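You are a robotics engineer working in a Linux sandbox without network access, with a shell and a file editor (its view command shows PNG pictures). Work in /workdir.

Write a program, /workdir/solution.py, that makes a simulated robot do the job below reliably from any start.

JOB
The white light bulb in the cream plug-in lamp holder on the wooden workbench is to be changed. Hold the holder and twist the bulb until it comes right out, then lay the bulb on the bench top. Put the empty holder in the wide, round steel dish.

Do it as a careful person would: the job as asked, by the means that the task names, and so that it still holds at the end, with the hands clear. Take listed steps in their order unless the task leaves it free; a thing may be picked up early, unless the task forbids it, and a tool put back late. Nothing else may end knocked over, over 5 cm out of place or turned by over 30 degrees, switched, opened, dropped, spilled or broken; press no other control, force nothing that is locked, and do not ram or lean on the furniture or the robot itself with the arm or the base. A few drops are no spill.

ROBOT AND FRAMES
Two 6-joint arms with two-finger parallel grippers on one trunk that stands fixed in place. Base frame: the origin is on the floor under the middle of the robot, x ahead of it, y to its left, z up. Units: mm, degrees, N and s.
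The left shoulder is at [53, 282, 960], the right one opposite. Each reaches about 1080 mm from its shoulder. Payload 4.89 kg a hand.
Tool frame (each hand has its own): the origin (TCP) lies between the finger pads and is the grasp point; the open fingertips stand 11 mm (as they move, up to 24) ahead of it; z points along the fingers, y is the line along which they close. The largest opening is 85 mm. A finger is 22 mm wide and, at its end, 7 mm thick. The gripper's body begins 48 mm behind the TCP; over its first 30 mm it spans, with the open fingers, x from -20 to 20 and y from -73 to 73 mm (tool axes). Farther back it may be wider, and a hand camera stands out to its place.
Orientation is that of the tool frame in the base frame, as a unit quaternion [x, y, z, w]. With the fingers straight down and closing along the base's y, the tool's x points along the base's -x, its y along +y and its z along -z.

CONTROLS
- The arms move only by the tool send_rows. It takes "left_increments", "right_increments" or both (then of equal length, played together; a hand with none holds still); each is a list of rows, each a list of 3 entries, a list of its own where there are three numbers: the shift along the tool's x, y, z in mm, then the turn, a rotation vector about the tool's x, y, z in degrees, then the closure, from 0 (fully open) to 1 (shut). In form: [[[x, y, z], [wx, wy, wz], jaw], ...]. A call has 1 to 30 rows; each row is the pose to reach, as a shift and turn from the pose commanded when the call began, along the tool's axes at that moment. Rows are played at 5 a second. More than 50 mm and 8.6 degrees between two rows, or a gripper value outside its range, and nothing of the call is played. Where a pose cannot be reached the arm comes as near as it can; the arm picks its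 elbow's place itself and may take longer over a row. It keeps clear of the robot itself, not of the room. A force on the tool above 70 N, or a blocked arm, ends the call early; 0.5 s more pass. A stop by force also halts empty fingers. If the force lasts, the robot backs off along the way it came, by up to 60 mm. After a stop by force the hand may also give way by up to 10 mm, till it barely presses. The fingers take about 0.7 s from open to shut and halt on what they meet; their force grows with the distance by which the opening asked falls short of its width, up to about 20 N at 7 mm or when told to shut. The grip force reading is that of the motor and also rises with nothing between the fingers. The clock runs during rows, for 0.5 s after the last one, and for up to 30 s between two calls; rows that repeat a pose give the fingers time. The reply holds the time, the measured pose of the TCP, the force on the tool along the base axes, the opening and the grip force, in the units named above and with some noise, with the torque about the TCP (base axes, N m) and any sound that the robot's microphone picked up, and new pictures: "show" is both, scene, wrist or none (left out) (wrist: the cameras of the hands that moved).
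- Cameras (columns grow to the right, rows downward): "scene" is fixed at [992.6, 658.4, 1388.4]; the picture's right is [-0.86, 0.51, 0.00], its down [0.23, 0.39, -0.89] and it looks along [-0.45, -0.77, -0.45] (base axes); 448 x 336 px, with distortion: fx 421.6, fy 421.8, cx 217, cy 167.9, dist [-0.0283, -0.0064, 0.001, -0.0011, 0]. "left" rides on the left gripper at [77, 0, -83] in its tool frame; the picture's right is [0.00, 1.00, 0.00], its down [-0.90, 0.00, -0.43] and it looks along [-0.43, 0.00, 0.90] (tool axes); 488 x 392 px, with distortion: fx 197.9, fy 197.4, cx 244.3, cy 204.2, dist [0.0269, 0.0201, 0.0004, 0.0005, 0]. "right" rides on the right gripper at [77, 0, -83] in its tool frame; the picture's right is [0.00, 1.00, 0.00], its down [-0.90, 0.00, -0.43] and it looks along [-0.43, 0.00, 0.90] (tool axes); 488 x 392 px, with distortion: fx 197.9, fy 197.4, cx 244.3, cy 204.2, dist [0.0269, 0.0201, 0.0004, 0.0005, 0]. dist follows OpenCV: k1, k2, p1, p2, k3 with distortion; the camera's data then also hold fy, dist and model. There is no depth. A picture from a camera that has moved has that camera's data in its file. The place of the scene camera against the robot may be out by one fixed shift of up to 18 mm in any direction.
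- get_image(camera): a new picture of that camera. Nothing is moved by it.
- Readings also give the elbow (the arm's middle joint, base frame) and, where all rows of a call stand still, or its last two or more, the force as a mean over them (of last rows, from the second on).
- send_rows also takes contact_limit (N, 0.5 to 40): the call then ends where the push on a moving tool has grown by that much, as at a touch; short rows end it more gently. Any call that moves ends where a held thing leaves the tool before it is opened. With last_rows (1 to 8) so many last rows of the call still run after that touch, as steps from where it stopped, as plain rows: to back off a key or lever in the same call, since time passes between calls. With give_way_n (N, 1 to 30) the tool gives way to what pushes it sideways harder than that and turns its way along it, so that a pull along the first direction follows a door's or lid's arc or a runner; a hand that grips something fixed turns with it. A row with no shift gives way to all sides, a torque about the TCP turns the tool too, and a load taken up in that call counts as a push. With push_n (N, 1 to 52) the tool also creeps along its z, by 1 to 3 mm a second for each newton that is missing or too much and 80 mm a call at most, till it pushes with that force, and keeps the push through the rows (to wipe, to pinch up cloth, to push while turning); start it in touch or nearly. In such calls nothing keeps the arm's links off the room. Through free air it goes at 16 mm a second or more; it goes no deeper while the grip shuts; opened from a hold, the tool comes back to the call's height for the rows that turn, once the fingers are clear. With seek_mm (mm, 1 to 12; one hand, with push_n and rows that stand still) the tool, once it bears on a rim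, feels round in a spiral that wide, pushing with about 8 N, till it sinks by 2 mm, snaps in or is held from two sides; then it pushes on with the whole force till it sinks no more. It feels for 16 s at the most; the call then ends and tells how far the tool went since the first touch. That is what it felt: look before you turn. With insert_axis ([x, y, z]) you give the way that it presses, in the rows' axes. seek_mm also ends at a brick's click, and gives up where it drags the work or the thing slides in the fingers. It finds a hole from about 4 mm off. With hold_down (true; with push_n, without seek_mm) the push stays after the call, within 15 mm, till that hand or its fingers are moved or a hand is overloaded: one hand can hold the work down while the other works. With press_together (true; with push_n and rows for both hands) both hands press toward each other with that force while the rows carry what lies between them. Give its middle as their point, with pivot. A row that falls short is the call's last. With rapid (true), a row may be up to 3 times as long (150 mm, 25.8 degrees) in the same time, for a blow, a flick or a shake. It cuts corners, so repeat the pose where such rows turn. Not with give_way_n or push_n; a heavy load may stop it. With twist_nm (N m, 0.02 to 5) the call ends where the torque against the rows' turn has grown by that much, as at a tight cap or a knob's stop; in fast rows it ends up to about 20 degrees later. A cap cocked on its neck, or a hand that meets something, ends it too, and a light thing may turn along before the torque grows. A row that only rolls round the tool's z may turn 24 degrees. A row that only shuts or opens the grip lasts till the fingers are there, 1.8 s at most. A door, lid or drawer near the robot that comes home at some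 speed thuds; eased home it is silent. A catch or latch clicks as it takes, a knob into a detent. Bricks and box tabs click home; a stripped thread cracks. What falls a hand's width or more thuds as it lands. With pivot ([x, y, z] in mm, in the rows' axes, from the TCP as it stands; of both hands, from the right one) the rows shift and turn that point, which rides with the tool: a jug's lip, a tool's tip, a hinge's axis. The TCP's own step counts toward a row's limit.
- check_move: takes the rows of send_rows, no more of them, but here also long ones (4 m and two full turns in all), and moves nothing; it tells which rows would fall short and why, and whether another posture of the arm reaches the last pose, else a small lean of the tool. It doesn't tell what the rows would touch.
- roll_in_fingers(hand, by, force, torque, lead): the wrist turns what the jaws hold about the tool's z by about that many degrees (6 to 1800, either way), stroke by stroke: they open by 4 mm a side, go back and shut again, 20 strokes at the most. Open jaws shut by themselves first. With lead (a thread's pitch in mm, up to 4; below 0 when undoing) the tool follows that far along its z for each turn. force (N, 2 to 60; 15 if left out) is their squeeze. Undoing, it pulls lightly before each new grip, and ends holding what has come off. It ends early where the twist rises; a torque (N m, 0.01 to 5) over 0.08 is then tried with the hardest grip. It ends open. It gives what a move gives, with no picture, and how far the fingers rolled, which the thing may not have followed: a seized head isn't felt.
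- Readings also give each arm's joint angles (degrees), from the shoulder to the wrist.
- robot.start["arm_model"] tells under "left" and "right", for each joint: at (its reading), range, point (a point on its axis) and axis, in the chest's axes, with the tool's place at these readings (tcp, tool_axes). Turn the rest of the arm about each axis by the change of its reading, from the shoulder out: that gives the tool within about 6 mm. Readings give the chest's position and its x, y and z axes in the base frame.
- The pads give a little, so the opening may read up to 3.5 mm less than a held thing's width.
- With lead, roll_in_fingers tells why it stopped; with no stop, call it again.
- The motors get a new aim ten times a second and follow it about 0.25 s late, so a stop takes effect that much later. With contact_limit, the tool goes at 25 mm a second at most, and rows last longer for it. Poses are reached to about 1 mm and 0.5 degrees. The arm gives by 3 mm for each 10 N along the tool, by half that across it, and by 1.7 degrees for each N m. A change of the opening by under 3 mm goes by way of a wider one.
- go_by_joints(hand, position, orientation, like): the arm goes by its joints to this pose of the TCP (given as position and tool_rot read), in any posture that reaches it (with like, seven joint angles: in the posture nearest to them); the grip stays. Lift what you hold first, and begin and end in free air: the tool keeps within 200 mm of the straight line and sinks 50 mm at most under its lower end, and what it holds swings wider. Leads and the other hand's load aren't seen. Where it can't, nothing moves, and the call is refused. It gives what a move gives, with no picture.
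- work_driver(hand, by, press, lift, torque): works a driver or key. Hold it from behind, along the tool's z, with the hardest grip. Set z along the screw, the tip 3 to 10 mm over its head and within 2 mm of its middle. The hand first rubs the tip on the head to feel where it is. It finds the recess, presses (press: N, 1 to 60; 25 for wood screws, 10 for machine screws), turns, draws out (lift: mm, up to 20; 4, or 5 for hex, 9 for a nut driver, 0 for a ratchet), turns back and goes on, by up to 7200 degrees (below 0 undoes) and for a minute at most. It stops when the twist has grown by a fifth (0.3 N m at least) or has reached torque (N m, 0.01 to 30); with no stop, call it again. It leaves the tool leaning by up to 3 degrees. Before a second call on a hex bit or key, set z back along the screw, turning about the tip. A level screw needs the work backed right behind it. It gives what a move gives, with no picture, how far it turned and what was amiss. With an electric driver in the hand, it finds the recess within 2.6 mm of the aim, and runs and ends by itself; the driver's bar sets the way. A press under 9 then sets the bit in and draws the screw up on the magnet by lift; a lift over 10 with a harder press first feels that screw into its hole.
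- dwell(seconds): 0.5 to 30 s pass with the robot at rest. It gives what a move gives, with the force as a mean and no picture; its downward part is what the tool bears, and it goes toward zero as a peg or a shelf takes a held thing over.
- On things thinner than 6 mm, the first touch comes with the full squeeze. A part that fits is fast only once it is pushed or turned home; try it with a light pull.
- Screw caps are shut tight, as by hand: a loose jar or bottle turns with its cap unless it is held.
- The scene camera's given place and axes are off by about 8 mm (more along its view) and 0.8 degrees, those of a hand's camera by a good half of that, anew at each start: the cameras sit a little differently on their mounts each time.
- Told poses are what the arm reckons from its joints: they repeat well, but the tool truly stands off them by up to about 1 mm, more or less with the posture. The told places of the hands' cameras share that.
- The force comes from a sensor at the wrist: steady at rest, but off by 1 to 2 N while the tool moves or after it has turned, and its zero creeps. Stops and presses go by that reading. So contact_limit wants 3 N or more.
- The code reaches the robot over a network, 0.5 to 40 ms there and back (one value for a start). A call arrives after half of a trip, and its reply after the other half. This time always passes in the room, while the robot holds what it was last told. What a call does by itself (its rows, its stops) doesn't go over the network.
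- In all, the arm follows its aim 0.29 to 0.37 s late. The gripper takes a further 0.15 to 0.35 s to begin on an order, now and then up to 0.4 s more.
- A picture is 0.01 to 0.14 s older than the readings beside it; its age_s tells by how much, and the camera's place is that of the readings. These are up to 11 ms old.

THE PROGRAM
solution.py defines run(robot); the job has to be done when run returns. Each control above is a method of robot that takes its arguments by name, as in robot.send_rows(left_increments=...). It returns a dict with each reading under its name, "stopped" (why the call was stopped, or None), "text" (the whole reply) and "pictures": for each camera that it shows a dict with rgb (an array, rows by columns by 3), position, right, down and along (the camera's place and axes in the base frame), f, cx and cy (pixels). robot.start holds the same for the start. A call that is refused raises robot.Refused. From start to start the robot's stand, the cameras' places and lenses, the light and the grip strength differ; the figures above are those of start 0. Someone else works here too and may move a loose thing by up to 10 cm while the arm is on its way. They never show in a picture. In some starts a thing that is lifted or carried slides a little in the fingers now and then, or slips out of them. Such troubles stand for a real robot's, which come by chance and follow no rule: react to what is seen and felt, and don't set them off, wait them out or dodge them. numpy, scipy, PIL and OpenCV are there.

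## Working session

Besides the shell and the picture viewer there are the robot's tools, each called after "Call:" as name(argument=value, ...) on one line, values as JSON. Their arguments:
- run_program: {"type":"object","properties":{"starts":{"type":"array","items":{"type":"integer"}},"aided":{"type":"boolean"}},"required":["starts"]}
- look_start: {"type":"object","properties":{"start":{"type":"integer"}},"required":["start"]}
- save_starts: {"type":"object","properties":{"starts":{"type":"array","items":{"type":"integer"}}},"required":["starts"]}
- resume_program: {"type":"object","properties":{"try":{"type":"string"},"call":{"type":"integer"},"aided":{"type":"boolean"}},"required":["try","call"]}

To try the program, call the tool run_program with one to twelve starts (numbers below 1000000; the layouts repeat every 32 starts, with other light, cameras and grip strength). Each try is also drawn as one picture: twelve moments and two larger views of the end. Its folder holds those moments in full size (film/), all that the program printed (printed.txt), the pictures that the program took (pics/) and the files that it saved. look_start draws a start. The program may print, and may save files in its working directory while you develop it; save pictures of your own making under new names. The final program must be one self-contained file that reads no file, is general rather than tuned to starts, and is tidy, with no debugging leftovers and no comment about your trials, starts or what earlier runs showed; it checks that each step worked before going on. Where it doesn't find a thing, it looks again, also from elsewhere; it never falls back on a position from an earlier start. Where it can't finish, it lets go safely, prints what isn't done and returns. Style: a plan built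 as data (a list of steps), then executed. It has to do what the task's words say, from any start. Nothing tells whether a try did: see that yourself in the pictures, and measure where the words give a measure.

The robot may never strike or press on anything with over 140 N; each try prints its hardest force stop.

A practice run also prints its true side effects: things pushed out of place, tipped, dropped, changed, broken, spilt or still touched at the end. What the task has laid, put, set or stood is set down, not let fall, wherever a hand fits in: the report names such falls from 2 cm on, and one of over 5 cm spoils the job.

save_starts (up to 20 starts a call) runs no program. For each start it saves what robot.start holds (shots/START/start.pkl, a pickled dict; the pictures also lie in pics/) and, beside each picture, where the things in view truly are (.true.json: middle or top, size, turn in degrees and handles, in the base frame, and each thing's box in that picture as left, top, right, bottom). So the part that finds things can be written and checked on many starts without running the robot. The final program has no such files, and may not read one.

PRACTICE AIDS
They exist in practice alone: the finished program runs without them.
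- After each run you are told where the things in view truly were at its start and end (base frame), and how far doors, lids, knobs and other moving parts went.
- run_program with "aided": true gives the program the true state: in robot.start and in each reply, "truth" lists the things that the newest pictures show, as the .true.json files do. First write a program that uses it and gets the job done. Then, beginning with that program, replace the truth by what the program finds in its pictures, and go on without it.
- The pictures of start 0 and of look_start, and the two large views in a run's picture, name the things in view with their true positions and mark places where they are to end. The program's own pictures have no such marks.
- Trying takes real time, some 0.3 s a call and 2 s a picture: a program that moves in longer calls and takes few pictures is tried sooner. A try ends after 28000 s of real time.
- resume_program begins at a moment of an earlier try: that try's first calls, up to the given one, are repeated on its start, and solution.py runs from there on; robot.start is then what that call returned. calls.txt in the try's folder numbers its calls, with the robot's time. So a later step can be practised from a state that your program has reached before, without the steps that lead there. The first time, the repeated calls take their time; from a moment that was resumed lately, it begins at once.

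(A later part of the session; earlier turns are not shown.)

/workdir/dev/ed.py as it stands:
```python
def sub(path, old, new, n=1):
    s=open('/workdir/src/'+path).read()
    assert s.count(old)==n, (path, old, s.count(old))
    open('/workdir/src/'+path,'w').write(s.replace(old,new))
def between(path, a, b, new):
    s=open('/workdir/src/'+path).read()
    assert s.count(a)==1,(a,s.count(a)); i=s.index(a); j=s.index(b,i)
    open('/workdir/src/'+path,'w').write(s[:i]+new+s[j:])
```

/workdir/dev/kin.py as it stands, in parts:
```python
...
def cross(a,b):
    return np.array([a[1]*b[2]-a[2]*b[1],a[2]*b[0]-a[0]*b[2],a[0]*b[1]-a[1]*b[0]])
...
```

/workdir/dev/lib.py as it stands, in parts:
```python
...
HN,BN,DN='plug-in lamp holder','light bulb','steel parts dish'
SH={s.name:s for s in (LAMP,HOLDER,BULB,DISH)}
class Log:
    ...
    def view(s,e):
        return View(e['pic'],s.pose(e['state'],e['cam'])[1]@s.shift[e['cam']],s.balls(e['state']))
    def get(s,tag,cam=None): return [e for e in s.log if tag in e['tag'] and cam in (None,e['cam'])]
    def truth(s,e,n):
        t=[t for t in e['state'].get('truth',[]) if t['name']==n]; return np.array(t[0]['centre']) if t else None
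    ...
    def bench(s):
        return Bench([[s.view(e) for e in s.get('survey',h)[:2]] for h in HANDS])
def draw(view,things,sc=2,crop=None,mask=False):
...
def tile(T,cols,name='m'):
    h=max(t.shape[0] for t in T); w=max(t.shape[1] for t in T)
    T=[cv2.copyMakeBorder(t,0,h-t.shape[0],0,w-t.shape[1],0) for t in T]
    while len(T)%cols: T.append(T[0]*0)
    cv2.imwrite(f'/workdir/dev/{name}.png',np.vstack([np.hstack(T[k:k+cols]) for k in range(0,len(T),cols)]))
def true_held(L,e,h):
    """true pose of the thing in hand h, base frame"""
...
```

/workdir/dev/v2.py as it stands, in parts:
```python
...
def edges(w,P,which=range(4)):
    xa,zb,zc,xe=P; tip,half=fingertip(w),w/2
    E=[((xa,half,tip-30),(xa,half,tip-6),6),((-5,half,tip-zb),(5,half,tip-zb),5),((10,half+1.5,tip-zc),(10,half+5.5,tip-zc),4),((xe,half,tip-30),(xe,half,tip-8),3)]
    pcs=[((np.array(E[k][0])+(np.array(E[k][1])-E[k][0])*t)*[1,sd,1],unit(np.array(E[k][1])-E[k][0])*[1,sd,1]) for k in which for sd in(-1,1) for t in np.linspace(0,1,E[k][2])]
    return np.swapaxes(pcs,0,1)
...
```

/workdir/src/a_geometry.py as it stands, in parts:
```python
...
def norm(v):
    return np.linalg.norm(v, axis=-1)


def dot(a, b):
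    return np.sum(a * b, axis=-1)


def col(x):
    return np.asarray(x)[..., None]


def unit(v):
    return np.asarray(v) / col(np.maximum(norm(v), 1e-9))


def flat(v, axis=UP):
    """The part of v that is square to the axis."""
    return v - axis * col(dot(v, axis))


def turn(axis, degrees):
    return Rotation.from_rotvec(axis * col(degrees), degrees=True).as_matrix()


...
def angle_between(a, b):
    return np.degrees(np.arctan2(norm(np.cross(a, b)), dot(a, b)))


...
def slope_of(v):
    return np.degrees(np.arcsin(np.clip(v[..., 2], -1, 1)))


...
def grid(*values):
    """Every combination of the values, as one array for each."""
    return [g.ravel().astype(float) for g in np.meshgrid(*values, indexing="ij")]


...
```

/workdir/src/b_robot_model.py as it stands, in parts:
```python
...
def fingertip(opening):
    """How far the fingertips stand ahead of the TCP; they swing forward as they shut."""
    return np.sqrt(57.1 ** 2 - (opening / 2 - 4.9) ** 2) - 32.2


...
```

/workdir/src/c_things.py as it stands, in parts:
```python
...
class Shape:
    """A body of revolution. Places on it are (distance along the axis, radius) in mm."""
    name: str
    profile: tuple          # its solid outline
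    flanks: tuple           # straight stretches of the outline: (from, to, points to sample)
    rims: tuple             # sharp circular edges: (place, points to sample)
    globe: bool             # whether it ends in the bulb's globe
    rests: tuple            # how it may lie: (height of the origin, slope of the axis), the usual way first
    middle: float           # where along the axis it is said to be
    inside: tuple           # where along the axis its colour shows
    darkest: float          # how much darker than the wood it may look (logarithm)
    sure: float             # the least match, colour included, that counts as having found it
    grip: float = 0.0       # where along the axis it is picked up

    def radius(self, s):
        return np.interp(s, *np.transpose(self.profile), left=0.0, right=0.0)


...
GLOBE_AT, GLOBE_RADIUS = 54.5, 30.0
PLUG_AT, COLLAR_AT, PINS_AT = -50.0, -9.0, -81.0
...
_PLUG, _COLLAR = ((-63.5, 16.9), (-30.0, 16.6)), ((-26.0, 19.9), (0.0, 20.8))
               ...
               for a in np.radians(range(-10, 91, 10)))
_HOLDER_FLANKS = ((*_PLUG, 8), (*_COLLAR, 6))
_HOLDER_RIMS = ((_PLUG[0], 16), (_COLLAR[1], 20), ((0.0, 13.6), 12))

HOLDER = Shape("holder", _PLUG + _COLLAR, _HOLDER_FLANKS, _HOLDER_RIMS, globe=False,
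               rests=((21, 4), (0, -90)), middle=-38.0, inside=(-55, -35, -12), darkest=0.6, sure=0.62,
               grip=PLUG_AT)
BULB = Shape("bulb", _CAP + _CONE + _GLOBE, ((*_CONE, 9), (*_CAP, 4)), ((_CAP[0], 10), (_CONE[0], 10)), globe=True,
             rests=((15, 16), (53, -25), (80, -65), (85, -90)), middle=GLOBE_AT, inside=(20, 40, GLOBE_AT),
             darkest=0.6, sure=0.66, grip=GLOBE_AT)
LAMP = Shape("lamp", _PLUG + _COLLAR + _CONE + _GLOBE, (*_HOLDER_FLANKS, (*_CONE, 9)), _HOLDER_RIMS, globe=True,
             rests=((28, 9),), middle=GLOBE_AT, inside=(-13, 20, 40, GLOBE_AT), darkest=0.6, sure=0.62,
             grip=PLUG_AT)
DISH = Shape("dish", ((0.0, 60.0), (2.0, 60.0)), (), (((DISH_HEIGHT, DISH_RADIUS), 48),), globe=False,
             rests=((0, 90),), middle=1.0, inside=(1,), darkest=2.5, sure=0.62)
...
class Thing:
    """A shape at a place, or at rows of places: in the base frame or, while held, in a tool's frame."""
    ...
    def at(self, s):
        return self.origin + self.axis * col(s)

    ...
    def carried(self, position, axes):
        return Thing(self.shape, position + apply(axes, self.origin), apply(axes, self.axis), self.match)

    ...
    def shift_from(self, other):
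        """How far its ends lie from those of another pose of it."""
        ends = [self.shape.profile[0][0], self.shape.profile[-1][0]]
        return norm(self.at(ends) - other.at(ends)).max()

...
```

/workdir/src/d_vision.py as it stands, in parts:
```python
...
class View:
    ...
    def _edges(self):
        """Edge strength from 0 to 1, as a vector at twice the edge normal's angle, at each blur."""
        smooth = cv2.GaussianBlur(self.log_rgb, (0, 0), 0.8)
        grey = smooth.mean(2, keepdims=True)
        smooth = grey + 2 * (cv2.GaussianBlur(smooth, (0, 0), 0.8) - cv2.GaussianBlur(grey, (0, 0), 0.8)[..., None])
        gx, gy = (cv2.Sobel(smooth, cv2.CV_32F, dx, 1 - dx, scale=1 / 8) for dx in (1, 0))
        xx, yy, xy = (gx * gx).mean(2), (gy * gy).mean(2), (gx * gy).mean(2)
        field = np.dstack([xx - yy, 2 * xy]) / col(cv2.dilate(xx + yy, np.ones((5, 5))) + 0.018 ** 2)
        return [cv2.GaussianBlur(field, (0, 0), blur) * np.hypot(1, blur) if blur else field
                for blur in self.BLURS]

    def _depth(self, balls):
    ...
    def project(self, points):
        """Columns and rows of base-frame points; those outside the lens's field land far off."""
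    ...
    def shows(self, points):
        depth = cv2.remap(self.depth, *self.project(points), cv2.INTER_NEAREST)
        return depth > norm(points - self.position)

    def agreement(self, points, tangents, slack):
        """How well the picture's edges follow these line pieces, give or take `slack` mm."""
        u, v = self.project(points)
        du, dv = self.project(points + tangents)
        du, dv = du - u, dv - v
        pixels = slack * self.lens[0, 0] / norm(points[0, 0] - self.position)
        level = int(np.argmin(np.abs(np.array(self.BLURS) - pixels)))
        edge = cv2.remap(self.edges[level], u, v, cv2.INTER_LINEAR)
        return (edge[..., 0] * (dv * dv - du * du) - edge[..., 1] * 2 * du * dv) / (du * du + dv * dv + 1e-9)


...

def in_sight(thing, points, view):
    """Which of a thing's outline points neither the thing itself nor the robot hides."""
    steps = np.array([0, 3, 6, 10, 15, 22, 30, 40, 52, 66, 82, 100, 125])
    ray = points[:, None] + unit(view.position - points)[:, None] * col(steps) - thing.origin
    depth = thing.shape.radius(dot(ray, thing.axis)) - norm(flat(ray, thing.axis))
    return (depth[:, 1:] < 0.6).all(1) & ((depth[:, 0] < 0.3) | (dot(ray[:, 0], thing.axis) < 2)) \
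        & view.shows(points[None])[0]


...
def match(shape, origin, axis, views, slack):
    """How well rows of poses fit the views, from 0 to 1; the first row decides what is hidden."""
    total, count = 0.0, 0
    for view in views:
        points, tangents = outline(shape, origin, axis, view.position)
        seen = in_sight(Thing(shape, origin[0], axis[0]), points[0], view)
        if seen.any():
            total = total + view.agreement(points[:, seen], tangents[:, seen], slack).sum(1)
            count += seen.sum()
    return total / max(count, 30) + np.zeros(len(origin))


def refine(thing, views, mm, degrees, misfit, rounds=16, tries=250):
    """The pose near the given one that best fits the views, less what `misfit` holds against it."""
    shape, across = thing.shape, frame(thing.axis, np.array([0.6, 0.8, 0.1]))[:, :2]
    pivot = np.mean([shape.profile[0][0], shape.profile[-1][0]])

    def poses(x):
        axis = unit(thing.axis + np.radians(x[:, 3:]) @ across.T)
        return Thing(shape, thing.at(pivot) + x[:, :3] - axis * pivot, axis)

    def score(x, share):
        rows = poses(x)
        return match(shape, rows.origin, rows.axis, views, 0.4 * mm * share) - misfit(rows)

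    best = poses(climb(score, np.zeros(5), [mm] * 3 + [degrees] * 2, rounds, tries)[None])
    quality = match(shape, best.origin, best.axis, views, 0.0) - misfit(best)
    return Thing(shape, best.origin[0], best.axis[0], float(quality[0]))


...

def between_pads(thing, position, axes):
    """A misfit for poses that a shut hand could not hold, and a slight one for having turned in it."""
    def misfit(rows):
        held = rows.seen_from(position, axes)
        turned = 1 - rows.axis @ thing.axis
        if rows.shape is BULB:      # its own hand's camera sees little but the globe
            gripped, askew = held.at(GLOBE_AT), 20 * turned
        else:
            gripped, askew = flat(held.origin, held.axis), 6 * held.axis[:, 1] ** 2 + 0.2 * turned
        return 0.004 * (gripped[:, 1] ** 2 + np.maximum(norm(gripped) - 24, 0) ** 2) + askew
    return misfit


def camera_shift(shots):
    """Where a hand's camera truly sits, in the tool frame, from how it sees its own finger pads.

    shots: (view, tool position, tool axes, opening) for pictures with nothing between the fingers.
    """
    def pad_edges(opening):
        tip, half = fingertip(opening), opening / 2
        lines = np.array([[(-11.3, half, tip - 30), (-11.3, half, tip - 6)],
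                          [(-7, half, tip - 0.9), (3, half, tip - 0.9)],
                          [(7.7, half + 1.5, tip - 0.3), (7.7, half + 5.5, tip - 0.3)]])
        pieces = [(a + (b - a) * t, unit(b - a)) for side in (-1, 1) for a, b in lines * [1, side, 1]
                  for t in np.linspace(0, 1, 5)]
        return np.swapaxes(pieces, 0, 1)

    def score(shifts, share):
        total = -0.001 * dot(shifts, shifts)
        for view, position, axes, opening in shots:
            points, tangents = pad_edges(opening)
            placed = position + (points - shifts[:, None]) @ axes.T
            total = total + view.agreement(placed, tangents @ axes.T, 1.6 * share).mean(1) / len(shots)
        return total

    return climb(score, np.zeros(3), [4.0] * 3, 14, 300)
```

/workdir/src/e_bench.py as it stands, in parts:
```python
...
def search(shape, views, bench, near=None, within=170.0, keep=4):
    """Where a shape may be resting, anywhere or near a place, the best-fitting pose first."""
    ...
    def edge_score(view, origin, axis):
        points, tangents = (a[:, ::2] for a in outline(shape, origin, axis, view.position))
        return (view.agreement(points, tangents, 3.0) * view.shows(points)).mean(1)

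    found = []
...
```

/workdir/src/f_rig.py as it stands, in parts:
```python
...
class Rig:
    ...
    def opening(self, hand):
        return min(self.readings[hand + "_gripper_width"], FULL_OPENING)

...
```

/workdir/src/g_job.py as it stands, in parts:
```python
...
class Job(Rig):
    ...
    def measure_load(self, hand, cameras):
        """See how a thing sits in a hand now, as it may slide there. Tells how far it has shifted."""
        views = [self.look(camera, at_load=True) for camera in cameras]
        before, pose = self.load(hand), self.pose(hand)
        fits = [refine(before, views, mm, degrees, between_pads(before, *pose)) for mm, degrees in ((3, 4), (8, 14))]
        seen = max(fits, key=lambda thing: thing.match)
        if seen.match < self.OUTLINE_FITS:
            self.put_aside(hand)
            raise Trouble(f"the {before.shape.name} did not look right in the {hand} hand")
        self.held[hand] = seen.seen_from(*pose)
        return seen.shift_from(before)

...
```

```bash
cd /workdir && cat > dev/held_set.py <<'EOF'
exec(open('/workdir/dev/lib.py').read())
import os
def held_cases(first='011',shapes=('lamp','holder','bulb')):
    for run in sorted(os.listdir('/workdir/runs')):
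        if run<first or not os.path.exists(f'/workdir/runs/{run}/log.pkl'): continue
        L=Log(run)
        for i,e in enumerate(L.log):
            if 'measure_load' not in e['tag'] or e['cam'] not in e['held']: continue
            h=e['cam']; n,o,a=e['held'][h]
            if n not in shapes or e['state'][h+'_gripper_width']<25: continue
            t=true_held(L,e,h)
            if t is None: continue
            pose=L.pose(e['state'],h)
            nx=L.log[i+1] if i+1<len(L.log) else None
            other=nx if nx and nx['tag']==e['tag'] and nx['cam']!=h and nx['cam'] not in nx['held'] else None
            yield dict(name=f'{run[9:]}/{i}',L=L,e=e,other=other,hand=h,truth=t,prior=Thing(SH[n],o,a).carried(*pose),pose=pose,opening=e['state'][h+'_gripper_width'])
EOF
cat > dev/t5.py <<'EOF'
exec(open('/workdir/dev/held_set.py').read())
T=[]
for c in held_cases(shapes=('holder',)):
    if c['name'] not in ('22/18','22/20','21/22','21/27','21/32','42/20','42/22','42/26','19/17','19/22','14/21','36/14'): continue
    v=c['L'].view(c['e']); t=c['truth']
    f=refine(t,[v],1.5,2.,between_pads(t,*c['pose']))
    print(c['name'],'at truth %.2f'%match(t.shape,t.origin[None],t.axis[None],[v],0)[0],'near %.2f shift %.1f'%(f.match,f.shift_from(t)),(f.at(-30.)-t.at(-30.))@c['pose'][1],'%.0f'%angle_between(f.axis,t.axis))
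    im=draw(v,[f],2,crop=85); cv2.putText(im,c['name'],(5,18),0,0.55,(0,255,255),1); T.append(im)
tile(T,4)
EOF
python3 dev/t5.py
```

```text
14/21 at truth 0.18 near 0.65 shift 2.9 [ 0.   0.4 -2.8] 0
19/17 at truth 0.27 near 0.45 shift 1.1 [-0.4 -0.9  0.2] 0
19/22 at truth 0.32 near 0.60 shift 2.1 [ 0.5 -0.5 -2. ] 0
21/22 at truth 0.45 near 0.52 shift 0.9 [-0.2  0.4  0.7] 0
21/27 at truth -0.06 near 0.29 shift 8.6 [ 6.   2.1 -0.2] 6
21/32 at truth 0.39 near 0.57 shift 2.3 [-1.5  0.1  1. ] 1
22/18 at truth 0.45 near 0.55 shift 1.6 [-0.3  0.1  1.1] 1
22/20 at truth 0.43 near 0.59 shift 2.2 [0.1 0.1 1.7] 1
36/14 at truth 0.20 near 0.49 shift 4.6 [-2.2 -0.   0.8] 6
42/20 at truth 0.44 near 0.63 shift 1.8 [ 0.5 -0.9 -1.1] 1
42/22 at truth 0.34 near 0.58 shift 3.6 [-0.  -2.  -0.3] 3
42/26 at truth 0.41 near 0.74 shift 4.1 [1.1 0.6 1.8] 3
```

View /workdir/dev/m.png

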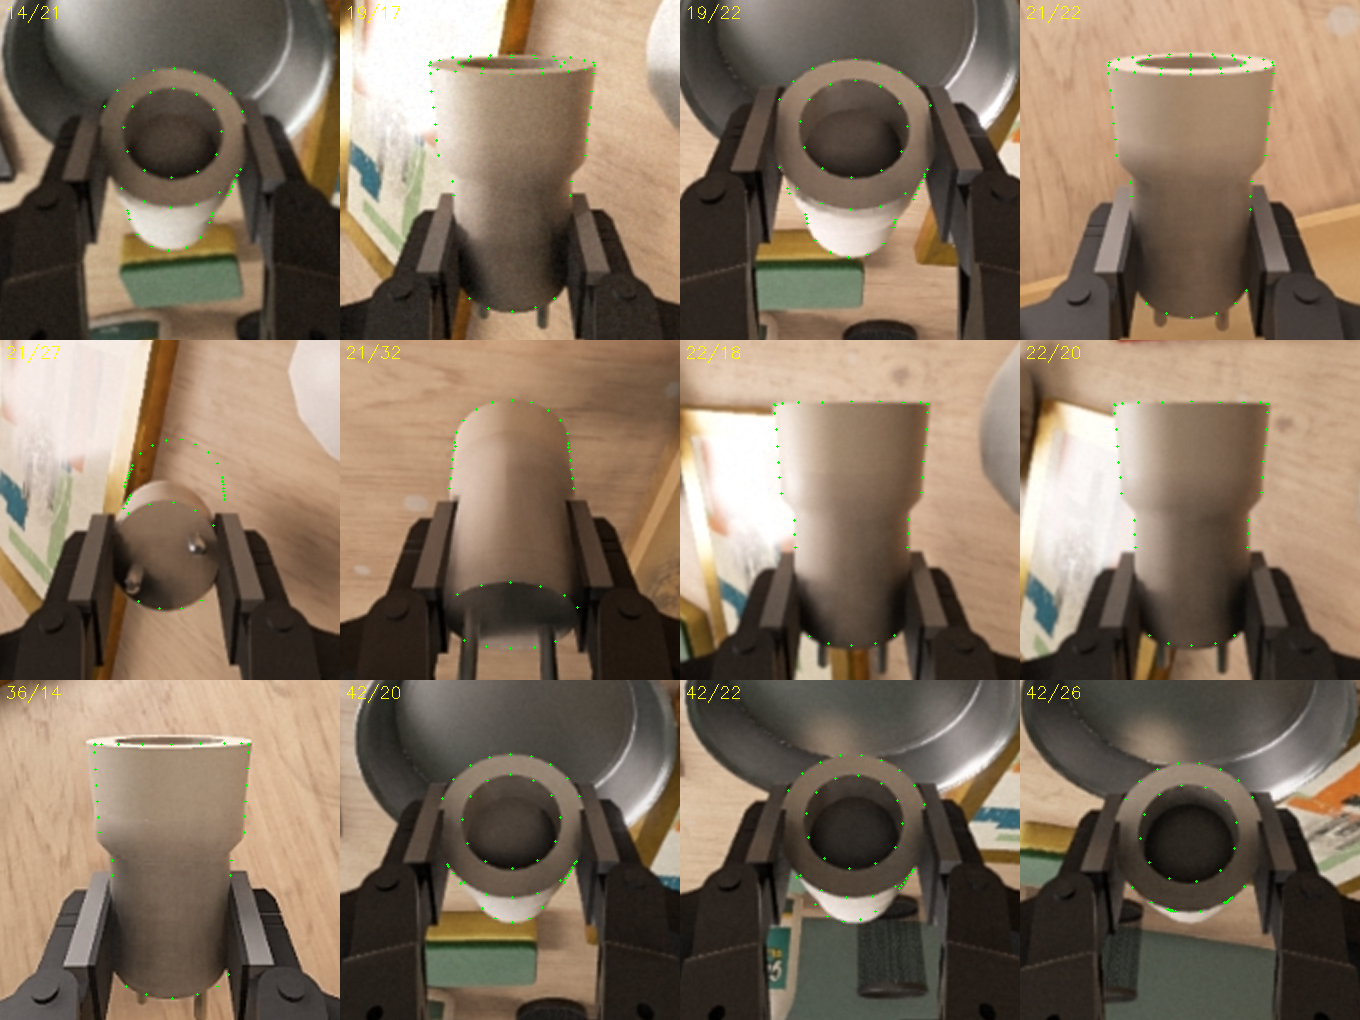

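```bash
cd /workdir && cp -r src dev/src_v2 && cd dev && python3 - <<'EOF'
from ed import *
f='d_vision.py'
between(f,'''    def agreement(self''','''def in_sight(''','''    def agreement(self, points, pieces, slack):
        """How many pixels of these line pieces lie on edges, give or take `slack` mm, and their lengths."""
        u, v = self.project(points)
        du, dv = self.project(points + pieces)
        du, dv = du - u, dv - v
        pixels = slack * self.lens[0, 0] / norm(points[0, 0] - self.position)
        level = int(np.argmin(np.abs(np.array(self.BLURS) - pixels)))
        edge, length = cv2.remap(self.edges[level], u, v, cv2.INTER_LINEAR), np.hypot(du, dv) + 1e-4
        return (edge[..., 0] * (dv * dv - du * du) - edge[..., 1] * 2 * du * dv) / length, length


def outline(shape, origin, axis, eye):
    """A shape's outline as seen from the eye, as points and short line pieces, for rows of its poses."""
    origin, axis = origin[:, None].astype(np.float32), axis[:, None].astype(np.float32)
    to_eye = eye.astype(np.float32) - origin
    along, off = dot(to_eye, axis), norm(flat(to_eye, axis)) + 1e-3
    front = unit(flat(to_eye, axis))
    side = np.cross(axis, front)
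    parts = []

    def circle(centre, radius, u, v, count, near_weight=1.0, far_weight=1.0):
        angles = np.linspace(0, 2 * np.pi, count, endpoint=False, dtype=np.float32)
        cos, sin = col(np.cos(angles)), col(np.sin(angles))
        length = 2 * np.pi * radius / count * np.where(cos > 0, near_weight, far_weight)
        parts.append((centre + radius * (u * cos + v * sin), (v * cos - u * sin) * length))

    for (s0, r0), (s1, r1), count in shape.flanks:
        slope = (r1 - r0) / (s1 - s0)
        s = col(s0 + (s1 - s0) * (np.arange(count, dtype=np.float32) + 0.5) / count)
        cos = col(np.clip((r0 + slope * (along - s0)) / off, -1, 1))
        for sign in (-1, 1):
            out = front * cos + side * sign * np.sqrt(1 - cos ** 2)
            points = origin + axis * s + out * (r0 + slope * (s - s0))
            piece = (axis + slope * out) * (s1 - s0) / count * (np.abs(cos) < 1)
            parts.append((points, np.broadcast_to(piece, points.shape)))
    for (s, r), count in shape.rims:
        # Rims seen edge-on fall on one line, which is to count only once.
        opened = col(np.minimum(np.abs(along - s) / off * 4, 1))
        circle(origin + axis * s, r, front, side, count, opened if r < shape.radius(s) - 3 else 1.0, opened)
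    if shape.globe:
        ray = to_eye - axis * GLOBE_AT
        near = GLOBE_RADIUS / col(np.maximum(norm(ray), GLOBE_RADIUS + 1))
        circle(origin + axis * GLOBE_AT + ray * near ** 2, GLOBE_RADIUS * np.sqrt(1 - near ** 2),
               side, np.cross(unit(ray), side), 36)
    return [np.concatenate(arrays, 1) for arrays in zip(*parts)]


''')
between(f,'''    total, count = 0.0, 0
''','''def refine(''','''    on_edges, in_all = np.zeros(len(origin)), np.full(len(origin), 20.0)
    for view in views:
        points, pieces = outline(shape, origin, axis, view.position)
        seen = in_sight(Thing(shape, origin[0], axis[0]), points[0], view)
        if seen.any():
            found, lengths = view.agreement(points[:, seen], pieces[:, seen], slack)
            on_edges, in_all = on_edges + found.sum(1), in_all + lengths.sum(1)
    return on_edges / in_all


''')
between(f,'''def between_pads(''','''def camera_shift(''','''def in_fingers(before, views, position, axes, opening):
    """How a held thing sits now. A slide shifts it a little, but may swing it far round the pads."""
    shape, closing = before.shape, axes[:, 1]
    pads = position + axes[:, 2] * (fingertip(opening) - 16)
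    stretch = min(shape.gripped, key=lambda ends: abs(2 * shape.radius(np.mean(ends)) - 1 - opening))

    def misfit(rows):
        off = rows.at(np.clip(dot(pads - rows.origin, rows.axis), *stretch)) - pads
        changed = np.minimum(angle_between(rows.axis, before.axis) / 20, 1)
        return 0.004 * ((off @ closing) ** 2 + np.maximum(norm(off) - 17, 0) ** 2) \\
            + 6 * (rows.axis @ closing) ** 2 + (0.1 if shape is BULB else 0.03) * changed

    place = np.clip(dot(pads - before.origin, before.axis), *stretch)
    shifts = np.column_stack(grid((0, -4, 4, -8, 8, -12, 12), (0,), (0, -4, 4, -8, 8, -12, 12))) @ axes.T
    guesses = []
    for swing in range(-130, 131, 5):
        axis = np.tile(turn(closing, swing) @ before.axis, (len(shifts), 1))
        rows = Thing(shape, before.at(place) + shifts - axis * place, axis)
        score = match(shape, rows.origin, axis, views, 1.5) - misfit(rows)
        guesses.append(Thing(shape, rows.origin[score.argmax()], axis[0], score.max()))
    guesses = [before] + sorted(guesses, key=lambda thing: -thing.match)[:4]
    return max((refine(guess, views, 2.5, 3.0, misfit, 12, 150) for guess in guesses), key=lambda thing: thing.match)


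''')
sub(f,'''            points, tangents = pad_edges(opening)
            placed = position + (points - shifts[:, None]) @ axes.T
            total = total + view.agreement(placed, tangents @ axes.T, 1.6 * share).mean(1) / len(shots)
''','''            points, pieces = pad_edges(opening)
            placed = position + (points - shifts[:, None]) @ axes.T
            found, lengths = view.agreement(placed, pieces @ axes.T, 1.6 * share)
            total = total + (found / lengths).mean(1) / len(shots)
''')
f='e_bench.py'
sub(f,'''        points, tangents = (a[:, ::2] for a in outline(shape, origin, axis, view.position))
        return (view.agreement(points, tangents, 3.0) * view.shows(points)).mean(1)
''','''        points, pieces = (a[:, ::2] for a in outline(shape, origin, axis, view.position))
        found, lengths = view.agreement(points, pieces, 3.0)
        return (found * view.shows(points)).sum(1) / lengths.sum(1)
''')
f='c_things.py'
sub(f,'''    grip: float = 0.0       # where along the axis it is picked up
''','''    grip: float = 0.0       # where along the axis it is picked up
    gripped: tuple = ()     # the stretches of the axis by which it can be held
''')
sub(f,'''_HOLDER_FLANKS = ((*_PLUG, 8), (*_COLLAR, 6))
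''','''_HOLDER_FLANKS = ((*_PLUG, 10), (_PLUG[1], _COLLAR[0], 2), (*_COLLAR, 8))
_HOLDER_STRETCHES = ((-63.5, -30.0), (-26.0, 0.0))
''')
sub(f,'''darkest=0.6, sure=0.62,
               grip=PLUG_AT)''','''darkest=0.6, sure=0.62,
               grip=PLUG_AT, gripped=_HOLDER_STRETCHES)''')
sub(f,'''sure=0.66, grip=GLOBE_AT)''','''sure=0.66, grip=GLOBE_AT, gripped=((GLOBE_AT, GLOBE_AT),))''')
sub(f,'''darkest=0.6, sure=0.62,
             grip=PLUG_AT)''','''darkest=0.6, sure=0.62,
             grip=PLUG_AT, gripped=_HOLDER_STRETCHES)''')
f='g_job.py'
sub(f,'''        fits = [refine(before, views, mm, degrees, between_pads(before, *pose)) for mm, degrees in ((3, 4), (8, 14))]
        seen = max(fits, key=lambda thing: thing.match)
''','''        seen = in_fingers(before, views, *pose, self.opening(hand))
''')
EOF
cat > t6.py <<'EOF'
exec(open('/workdir/dev/held_set.py').read())
rng=np.random.default_rng(int(sys.argv[2]) if len(sys.argv)>2 else 0); R=[]; T=[]; t0=time.time()
for c in held_cases(shapes=sys.argv[1].split(',')):
    v=c['L'].view(c['e']); t=c['truth']; P,A=c['pose']
    # real prior, and a disturbed one
    s=-50. if t.shape is not BULB else GLOBE_AT
    if c['opening']>37 and t.shape is not BULB: s=-8.
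    ax=turn(A[:,1],rng.uniform(-70,70))@t.axis; dist=Thing(t.shape,t.at(s)+A@(rng.uniform(-8,8,3)*[1,0,1])-ax*s,ax)
    for k,b in enumerate((c['prior'],dist)):
        if k and t.shape is BULB: continue
        f=in_fingers(b,[v],P,A,c['opening']); R.append((f.match,f.shift_from(t),angle_between(f.axis,t.axis)))
        if R[-1][1]>5.5 or f.match<0.33:
            print(c['name'],k,t.shape.name,'m %.2f shift %.1f ang %.0f'%R[-1]); im=draw(v,[f],1.5,crop=100); cv2.putText(im,c['name']+' %d'%k,(5,18),0,0.55,(0,255,255),1); T.append(im)
R=np.array(R); np.set_printoptions(precision=2); print(len(R),'%.1fs each'%((time.time()-t0)/len(R)),np.percentile(R,[0,10,50,90,100],axis=0).T)
if T: tile(T[:15],5)
EOF
python3 t6.py lamp,holder
```

```text
13/26 1 holder m 0.58 shift 16.5 ang 13
14/17 0 holder m 0.43 shift 14.0 ang 12
14/18 0 holder m 0.39 shift 14.8 ang 10
14/19 0 holder m 0.39 shift 15.8 ang 11
14/21 1 holder m 0.58 shift 91.6 ang 119
15/21 1 holder m 0.44 shift 79.3 ang 147
16/21 0 holder m 0.44 shift 19.9 ang 8
16/21 1 holder m 0.43 shift 19.3 ang 14
16/22 0 holder m 0.41 shift 17.9 ang 8
16/23 0 holder m 0.41 shift 16.8 ang 10
16/25 1 holder m 0.48 shift 9.5 ang 8
17/19 0 holder m 0.38 shift 10.1 ang 7
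18/20 0 holder m 0.39 shift 12.9 ang 9
18/21 0 holder m 0.40 shift 13.1 ang 9
19/8 0 lamp m 0.47 shift 6.5 ang 2
19/8 1 lamp m 0.44 shift 6.4 ang 2
19/17 0 holder m 0.43 shift 9.4 ang 8
19/17 1 holder m 0.40 shift 9.5 ang 8
19/20 1 holder m 0.46 shift 13.2 ang 11
20/22 1 holder m 0.51 shift 30.4 ang 29
20/24 0 holder m 0.62 shift 10.2 ang 9
20/24 1 holder m 0.59 shift 10.5 ang 9
21/27 0 holder m 0.46 shift 28.4 ang 37
21/27 1 holder m 0.50 shift 34.2 ang 36
21/32 0 holder m 0.49 shift 9.5 ang 5
21/32 1 holder m 0.48 shift 9.4 ang 5
22/20 0 holder m 0.40 shift 25.5 ang 12
22/21 0 holder m 0.41 shift 26.0 ang 12
32/21 1 holder m 0.51 shift 92.1 ang 112
35/8 1 lamp m 0.37 shift 257.4 ang 156
36/10 1 lamp m 0.29 shift 258.0 ang 152
36/12 1 lamp m 0.38 shift 8.4 ang 4
36/19 1 holder m 0.27 shift 65.1 ang 158
36/20 1 holder m 0.35 shift 12.9 ang 10
38/16 1 lamp m 0.40 shift 262.2 ang 151
38/26 1 holder m 0.35 shift 19.7 ang 16
38/27 0 holder m 0.44 shift 21.6 ang 17
38/27 1 holder m 0.43 shift 21.6 ang 17
38/28 0 holder m 0.44 shift 19.2 ang 15
38/28 1 holder m 0.42 shift 19.3 ang 15
38/30 1 holder m 0.44 shift 21.4 ang 16
42/20 1 holder m 0.66 shift 8.2 ang 7
42/22 0 holder m 0.62 shift 9.5 ang 8
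42/22 1 holder m 0.62 shift 8.9 ang 8
254 0.4s each [[  0.27   0.42   0.5    0.6    0.69]
 [  0.61   1.17   2.25  13.77 262.15]
 [  0.02   0.26   0.88   9.69 157.92]]
```

View /workdir/dev/m.png

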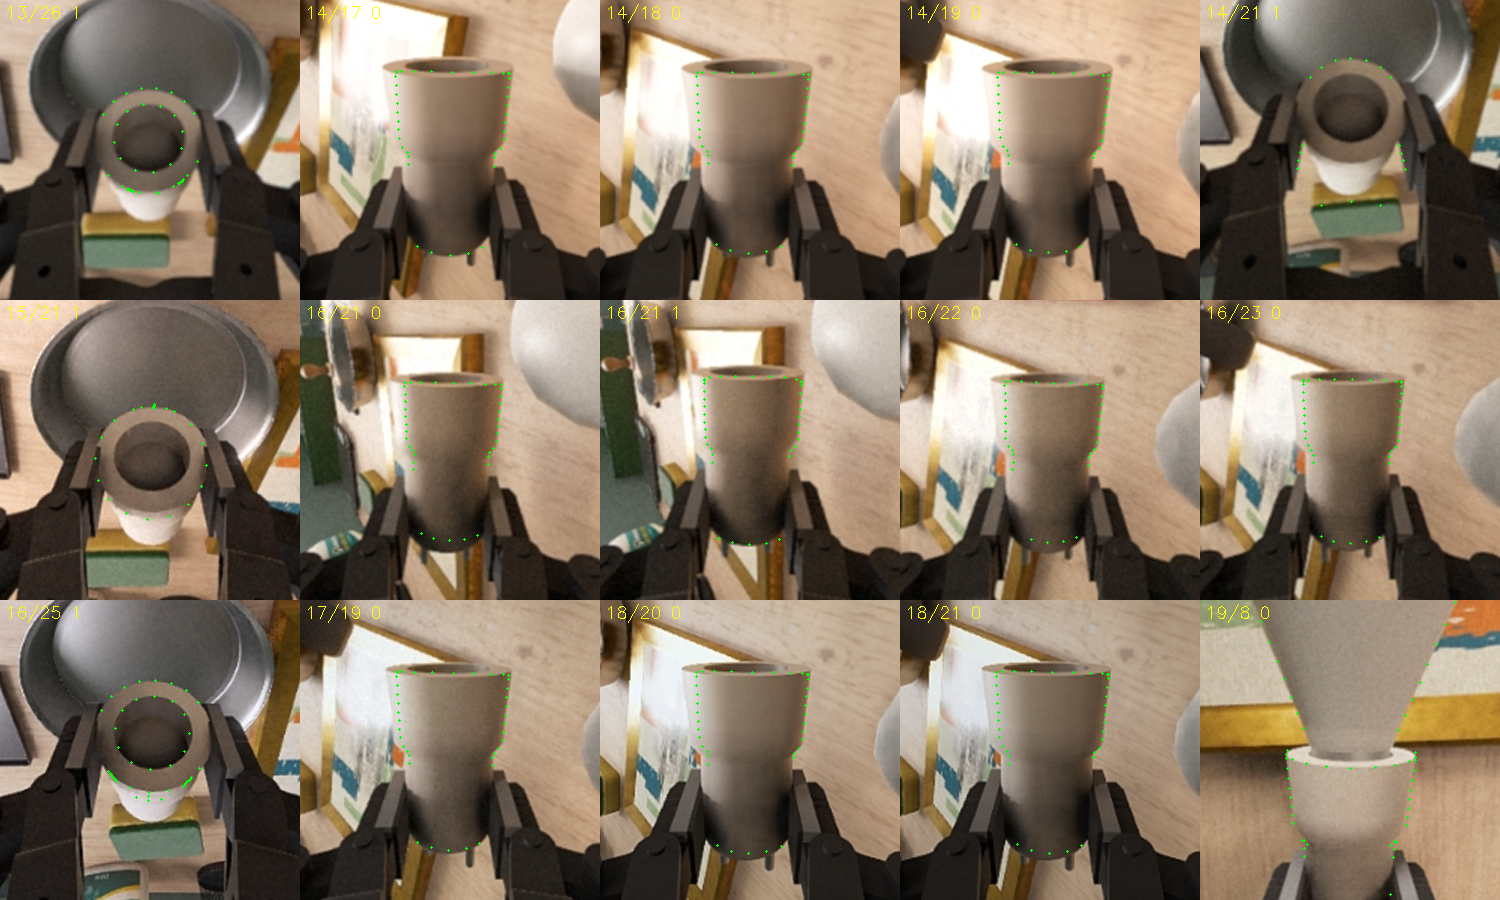

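```bash
cd /workdir/dev && python3 - <<'EOF'
from ed import *
f='d_vision.py'
between(f,'''        gx, gy = (cv2.Sobel''','''        return [cv2.GaussianBlur(field''','''        gx, gy = (cv2.Sobel(smooth, cv2.CV_32F, dx, 1 - dx, scale=1 / 8) for dx in (1, 0))
        xx, yy, xy = (gx * gx).mean(2), (gy * gy).mean(2), (gx * gy).mean(2)
        shading = sum(cv2.GaussianBlur(g, (0, 0), 3.5) ** 2 for g in (gx, gy)).mean(2)
        sharp = np.clip(1.25 * (1 - shading / (xx + yy + 1e-9)), 0, 1)
        field = np.dstack([xx - yy, 2 * xy]) * col(sharp / (cv2.dilate(xx + yy, np.ones((5, 5))) + 0.018 ** 2))
''')
sub(f,'''        return 0.004 * ((off @ closing) ** 2 + np.maximum(norm(off) - 17, 0) ** 2) \\
            + 6 * (rows.axis @ closing) ** 2 + (0.1 if shape is BULB else 0.03) * changed
''','''        return 0.012 * (off @ closing) ** 2 + 0.004 * np.maximum(norm(off) - 17, 0) ** 2 \\
            + 20 * (rows.axis @ closing) ** 2 + (0.1 if shape is BULB else 0.02) * changed
''')
between(f,'''    place = np.clip(dot(pads - before.origin''','''def camera_shift(''','''    place = np.clip(dot(pads - before.origin, before.axis), *stretch)
    gripped = pads + flat(before.at(place) - pads, closing)
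    steps = sorted(range(-14, 15, 2), key=abs)
    shifts = np.column_stack(grid(steps, (0,), steps)) @ axes.T
    guesses = []
    for swing in range(-128, 129, 4):
        axis = np.tile(turn(closing, swing) @ unit(flat(before.axis, closing)), (len(shifts), 1))
        rows = Thing(shape, gripped + shifts - axis * place, axis)
        score = match(shape, rows.origin, axis, views, 1.0) - misfit(rows)
        guesses.append(Thing(shape, rows.origin[score.argmax()], axis[0], score.max()))
    guesses = [before] + sorted(guesses, key=lambda thing: -thing.match)[:5]
    return max((refine(guess, views, 2.0, 2.5, misfit, 12, 150) for guess in guesses), key=lambda thing: thing.match)


''')
EOF
python3 t6.py lamp,holder
```

```text
13/13 0 lamp m 0.49 shift 9.7 ang 4
13/26 1 holder m 0.55 shift 12.9 ang 10
18/8 0 lamp m 0.48 shift 8.0 ang 3
18/8 1 lamp m 0.47 shift 7.9 ang 3
19/8 0 lamp m 0.45 shift 6.6 ang 2
19/8 1 lamp m 0.43 shift 6.7 ang 2
20/22 1 holder m 0.65 shift 9.9 ang 9
20/24 0 holder m 0.60 shift 10.1 ang 9
20/24 1 holder m 0.58 shift 10.0 ang 9
21/27 0 holder m 0.51 shift 18.4 ang 21
21/27 1 holder m 0.53 shift 35.0 ang 37
21/32 0 holder m 0.48 shift 8.9 ang 4
21/32 1 holder m 0.48 shift 8.9 ang 4
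32/9 0 lamp m 0.55 shift 5.8 ang 2
32/9 1 lamp m 0.53 shift 5.8 ang 2
32/10 0 lamp m 0.55 shift 5.7 ang 2
35/20 1 holder m 0.46 shift 11.5 ang 10
38/8 0 lamp m 0.54 shift 5.6 ang 2
38/8 1 lamp m 0.53 shift 5.6 ang 2
38/28 0 holder m 0.40 shift 14.2 ang 8
42/22 0 holder m 0.61 shift 8.9 ang 8
42/22 1 holder m 0.60 shift 8.6 ang 7
42/28 1 holder m 0.59 shift 8.0 ang 8
254 0.6s each [[ 0.37  0.43  0.49  0.61  0.66]
 [ 0.62  1.08  2.11  4.89 35.05]
 [ 0.03  0.2   0.68  2.36 36.95]]
```

```bash
cd /workdir/dev && cp ../src/d_vision.py /tmp/d0.py && python3 - <<'EOF'
from ed import *
f='d_vision.py'
sub(f,'''        if seen.any():
            found, lengths = view.agreement(points[:, seen], pieces[:, seen], slack)
            on_edges, in_all = on_edges + found.sum(1), in_all + lengths.sum(1)
''','''        if seen.any():
            found, lengths = view.agreement(points[:, seen], pieces[:, seen], slack)
            on_edges += found.sum(1)
            in_all += 0.6 * lengths.sum(1) + 70 * view.lens[0, 0] / norm(origin[0] - view.position)
''')
sub(f,"np.full(len(origin), 20.0)","np.full(len(origin), 1.0)")
EOF
python3 t6.py lamp,holder
```

```text
18/8 0 lamp m 0.62 shift 9.4 ang 5
18/8 1 lamp m 0.61 shift 9.5 ang 5
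18/9 0 lamp m 0.67 shift 6.7 ang 2
19/8 0 lamp m 0.59 shift 6.7 ang 2
19/8 1 lamp m 0.57 shift 6.8 ang 2
20/24 1 holder m 0.62 shift 10.3 ang 9
21/27 0 holder m 0.55 shift 18.4 ang 21
21/27 1 holder m 0.55 shift 18.3 ang 21
21/32 0 holder m 0.53 shift 8.6 ang 4
21/32 1 holder m 0.53 shift 9.1 ang 4
32/9 0 lamp m 0.69 shift 5.9 ang 2
32/9 1 lamp m 0.67 shift 5.9 ang 2
32/10 0 lamp m 0.69 shift 5.8 ang 2
32/10 1 lamp m 0.68 shift 5.8 ang 2
35/20 1 holder m 0.51 shift 11.4 ang 11
38/8 0 lamp m 0.68 shift 5.6 ang 2
38/8 1 lamp m 0.68 shift 5.6 ang 2
38/17 1 lamp m 0.65 shift 10.4 ang 5
42/22 0 holder m 0.67 shift 8.8 ang 8
42/22 1 holder m 0.68 shift 9.0 ang 8
254 0.6s each [[ 0.4   0.48  0.62  0.71  0.77]
 [ 0.63  1.11  2.03  4.63 18.37]
 [ 0.01  0.26  0.67  2.2  20.85]]
```

View /workdir/dev/m.png

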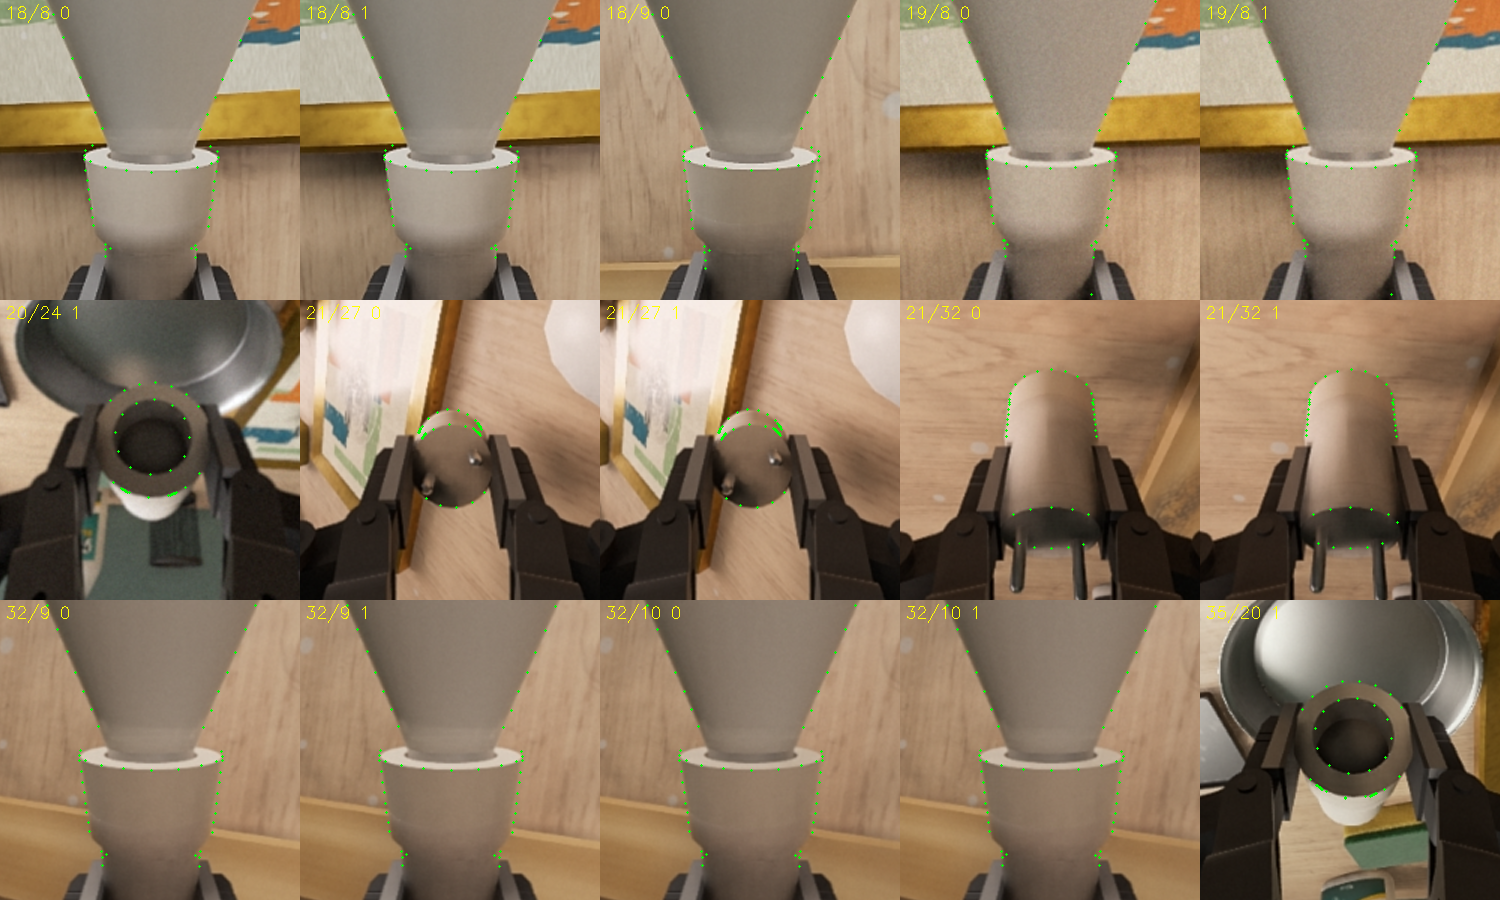

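```bash
cd /workdir/dev && python3 - <<'EOF'
from ed import *
sub('d_vision.py','''key=lambda thing: -thing.match)[:5]''','''key=lambda thing: -thing.match)[:8]''')
EOF
cat > t7.py <<'EOF'
exec(open('/workdir/dev/held_set.py').read())
for sh in ('lamp','holder'):
  R=[]
  for c in held_cases(shapes=(sh,)):
    if not c['other']: continue
    V=[c['L'].view(c['e']),c['L'].view(c['other'])]; t=c['truth']; P,A=c['pose']
    f=in_fingers(c['prior'],V,P,A,c['opening']); s=GLOBE_AT if sh=='lamp' else COLLAR_AT
    R.append((f.match,*(f.at(s)-t.at(s)),slope_of(f.axis)-slope_of(t.axis),angle_between(f.axis,t.axis)))
  np.set_printoptions(precision=2); print(sh,len(R)); print(np.percentile(R,[0,50,100],axis=0))
EOF
python3 t7.py & python3 t6.py bulb; wait
```

```text
18/14 0 bulb m 0.35 shift 46.4 ang 43
38/20 0 bulb m 0.49 shift 77.4 ang 73
35 0.6s each [[ 0.35  0.54  0.62  0.68  0.71]
 [ 1.84  1.93  2.81  3.97 77.36]
 [ 0.38  0.51  1.14  2.3  72.53]]
lamp 15
[[ 0.51 -0.9  -0.92 -2.79 -1.65  0.25]
 [ 0.55  0.01  0.14 -0.74  0.06  0.7 ]
 [ 0.64  1.92  2.15  2.05  1.05  1.66]]
holder 14
[[ 0.44 -1.56 -1.58 -1.29 -1.02  0.36]
 [ 0.53 -0.09  0.1   0.69  0.14  0.76]
 [ 0.59  1.27  0.92  1.58  1.37  2.16]]
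```

```bash
cd /workdir/dev && cat > t8.py <<'EOF'
exec(open('/workdir/dev/lib.py').read())
import os
def pairs(L):
    E=L.log
    for i in range(len(E)-1):
        if 'close_look' in E[i]['tag'] and E[i+1]['tag']==E[i]['tag'] and not ('close_look' in E[i-1]['tag'] and i-1 in pairs.used): pairs.used.add(i); yield i,E[i],E[i+1]
def aim(V,z):
    v=V[0]; P=[]
    for v in V:
        d=v.axes@np.array([0,-0.236,1.0]); P.append(v.position+d*(z-v.position[2])/d[2])
    return np.mean(P,0)
if __name__=='__main__':
  for run in sys.argv[1:]:
    L=Log(run); B=L.bench(); pairs.used=set(); S=[L.view(e) for e in L.get('survey')]
    o=[]
    for sh,n,s in ((LAMP,HN,-40.),(DISH,DN,21.)):
        tr=[L.truth(e,n) for e in L.log if L.truth(e,n) is not None][0]
        o.append(sh.name+' '+' '.join('%.2f%s'%(f.match,'*' if norm(f.at(s)-tr)<8 else '') for f in search(sh,S,B)[:3]))
    print(run,'survey',*o); k=0
    for i,a,b in pairs(L):
        V=[L.view(a),L.view(b)]; near=aim(V,900); k+=1
        if k>8: break
        o=[]
        for sh,n,s in ((LAMP,HN,-40.),(BULB,BN,35.),(HOLDER,HN,-40.),(DISH,DN,21.)):
            if sh is LAMP and 'take_lamp' not in a['tag'] or sh is BULB and 'lay_bulb' not in a['tag'] or sh in(HOLDER,DISH) and 'take_lamp' in a['tag']: continue
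            tr=L.truth(b,n); F=search(sh,V,B,near)[:2]
            o.append(sh.name[0]+' '+' '.join('%.2f/%.2f%s'%(f.match,match(sh,f.origin[None],f.axis[None],V,0)[0],'*' if tr is not None and norm(f.at(s)-tr)<6 else '') for f in F))
        print('  ',i,' | '.join(o))
EOF
(python3 t8.py 013_start21 013_start22 012_start16 013_start38 > /tmp/a.txt &  python3 t8.py 013_start36 013_start42 011_start13 > /tmp/b.txt; wait); cat /tmp/a.txt /tmp/b.txt
```

```text
013_start21 survey lamp 0.81* 0.55 0.54 dish 0.93* 0.51 0.48
   4 l 0.99/0.72* 0.59/0.30
   9 l 1.02/0.76* 0.51/0.28
   14 l 0.99/0.74* 0.50/0.20
   25 b 0.87/0.60* 0.73/0.44 | h 0.77/0.37 0.65/0.21 | d 0.37/0.16 0.29/0.20
   28 h 0.73/0.53* 0.73/0.53 | d 0.45/0.26 0.28/0.18
013_start22 survey lamp 0.85* 0.67 0.56 dish 1.11* 0.52
   4 l 1.01/0.72* 0.60/0.32
   16 b 0.97/0.70* 0.81/0.51 | h 0.74/0.36 0.68/0.25 | d 0.43/0.16 0.42/0.18
   23 h 0.81/0.55* 0.67/0.39 | d 0.34/0.18 0.34/0.11
   30 h 0.71/0.55* 0.62/0.16 | d 0.99/0.76*
012_start16 survey lamp 0.76* 0.64 0.53 dish 1.00* 0.47
   4 l 0.94/0.67* 0.58/0.30
   8 l 0.90/0.63* 0.60/0.32
   19 b 0.95/0.63* 0.79/0.49 | h 0.74/0.36 0.72/0.25 | d 0.46/0.21 0.39/0.18
   27 h 0.81/0.57* 0.68/0.29 | d 1.07/0.84* 0.51/0.26
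013_start38 survey lamp 0.86* 0.60 0.53 dish 1.01* 0.49
   4 l 0.97/0.68* 0.59/0.32
   10 l 0.99/0.71* 0.63/0.31
   24 b 0.93/0.64* 0.69/0.40 | h 0.60/0.21 0.56/0.26 | d 0.38/0.18 0.35/0.21
   32 h 0.80/0.43 0.80/0.51* | d 1.14/0.87* 0.59/0.31
013_start36 survey lamp 0.72* 0.64 0.59 dish 1.01* 0.56 0.47
   4 l 0.96/0.70* 0.58/0.28
   6 l 0.94/0.66* 0.59/0.29
   17 b 0.97/0.68* 0.87/0.57 | h 0.71/0.28 0.64/0.18 | d 0.45/0.18 0.44/0.16
   24 h 0.64/0.26 0.61/0.39 | d 0.45/0.17 0.33/0.10
   26 h 0.64/0.23 0.63/0.35 | d 0.43/0.17 0.37/0.12
   30 h 0.81/0.61* 0.77/0.35 | d 0.46/0.22 0.41/0.18
   32 h 0.62/0.21 0.62/0.13 | d 0.77/0.70* 0.45/0.21
   36 h 0.82/0.62* 0.76/0.34 | d 0.44/0.18 0.41/0.19
013_start42 survey lamp 0.77* 0.65 0.59 dish 0.97* 0.55 0.55
   4 l 0.94/0.67* 0.59/0.29
   15 b 0.97/0.64* 0.83/0.54 | h 0.67/0.19 0.64/0.18 | d 0.41/0.16 0.39/0.15
   24 h 0.73/0.31 0.71/0.26 | d 0.98/0.75* 0.58/0.26
   30 h 0.73/0.34 0.70/0.30 | d 0.77/0.66* 0.61/0.29
   32 h 0.72/0.25 0.71/0.35 | d 0.77/0.66* 0.63/0.29
   36 h 0.89/0.50 0.78/0.33 | d 0.90/0.44* 0.42/0.21
   39 h 0.58/0.29 0.58/0.29 | d 0.40/0.16 0.38/0.13
   42 h 0.70/0.35 0.69/0.58* | d 0.40/0.20 0.37/0.16
011_start13 survey lamp 0.79* 0.68 0.60 dish 0.99* 0.58 0.51
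   4 l 0.96/0.69* 0.58/0.28
   9 l 0.96/0.69* 0.56/0.27
   21 b 0.97/0.68* 0.88/0.58 | h 0.67/0.25 0.63/0.20 | d 0.51/0.16 0.43/0.20
   28 h 0.75/0.35 0.72/0.34 | d 0.95/0.78* 0.58/0.28
```

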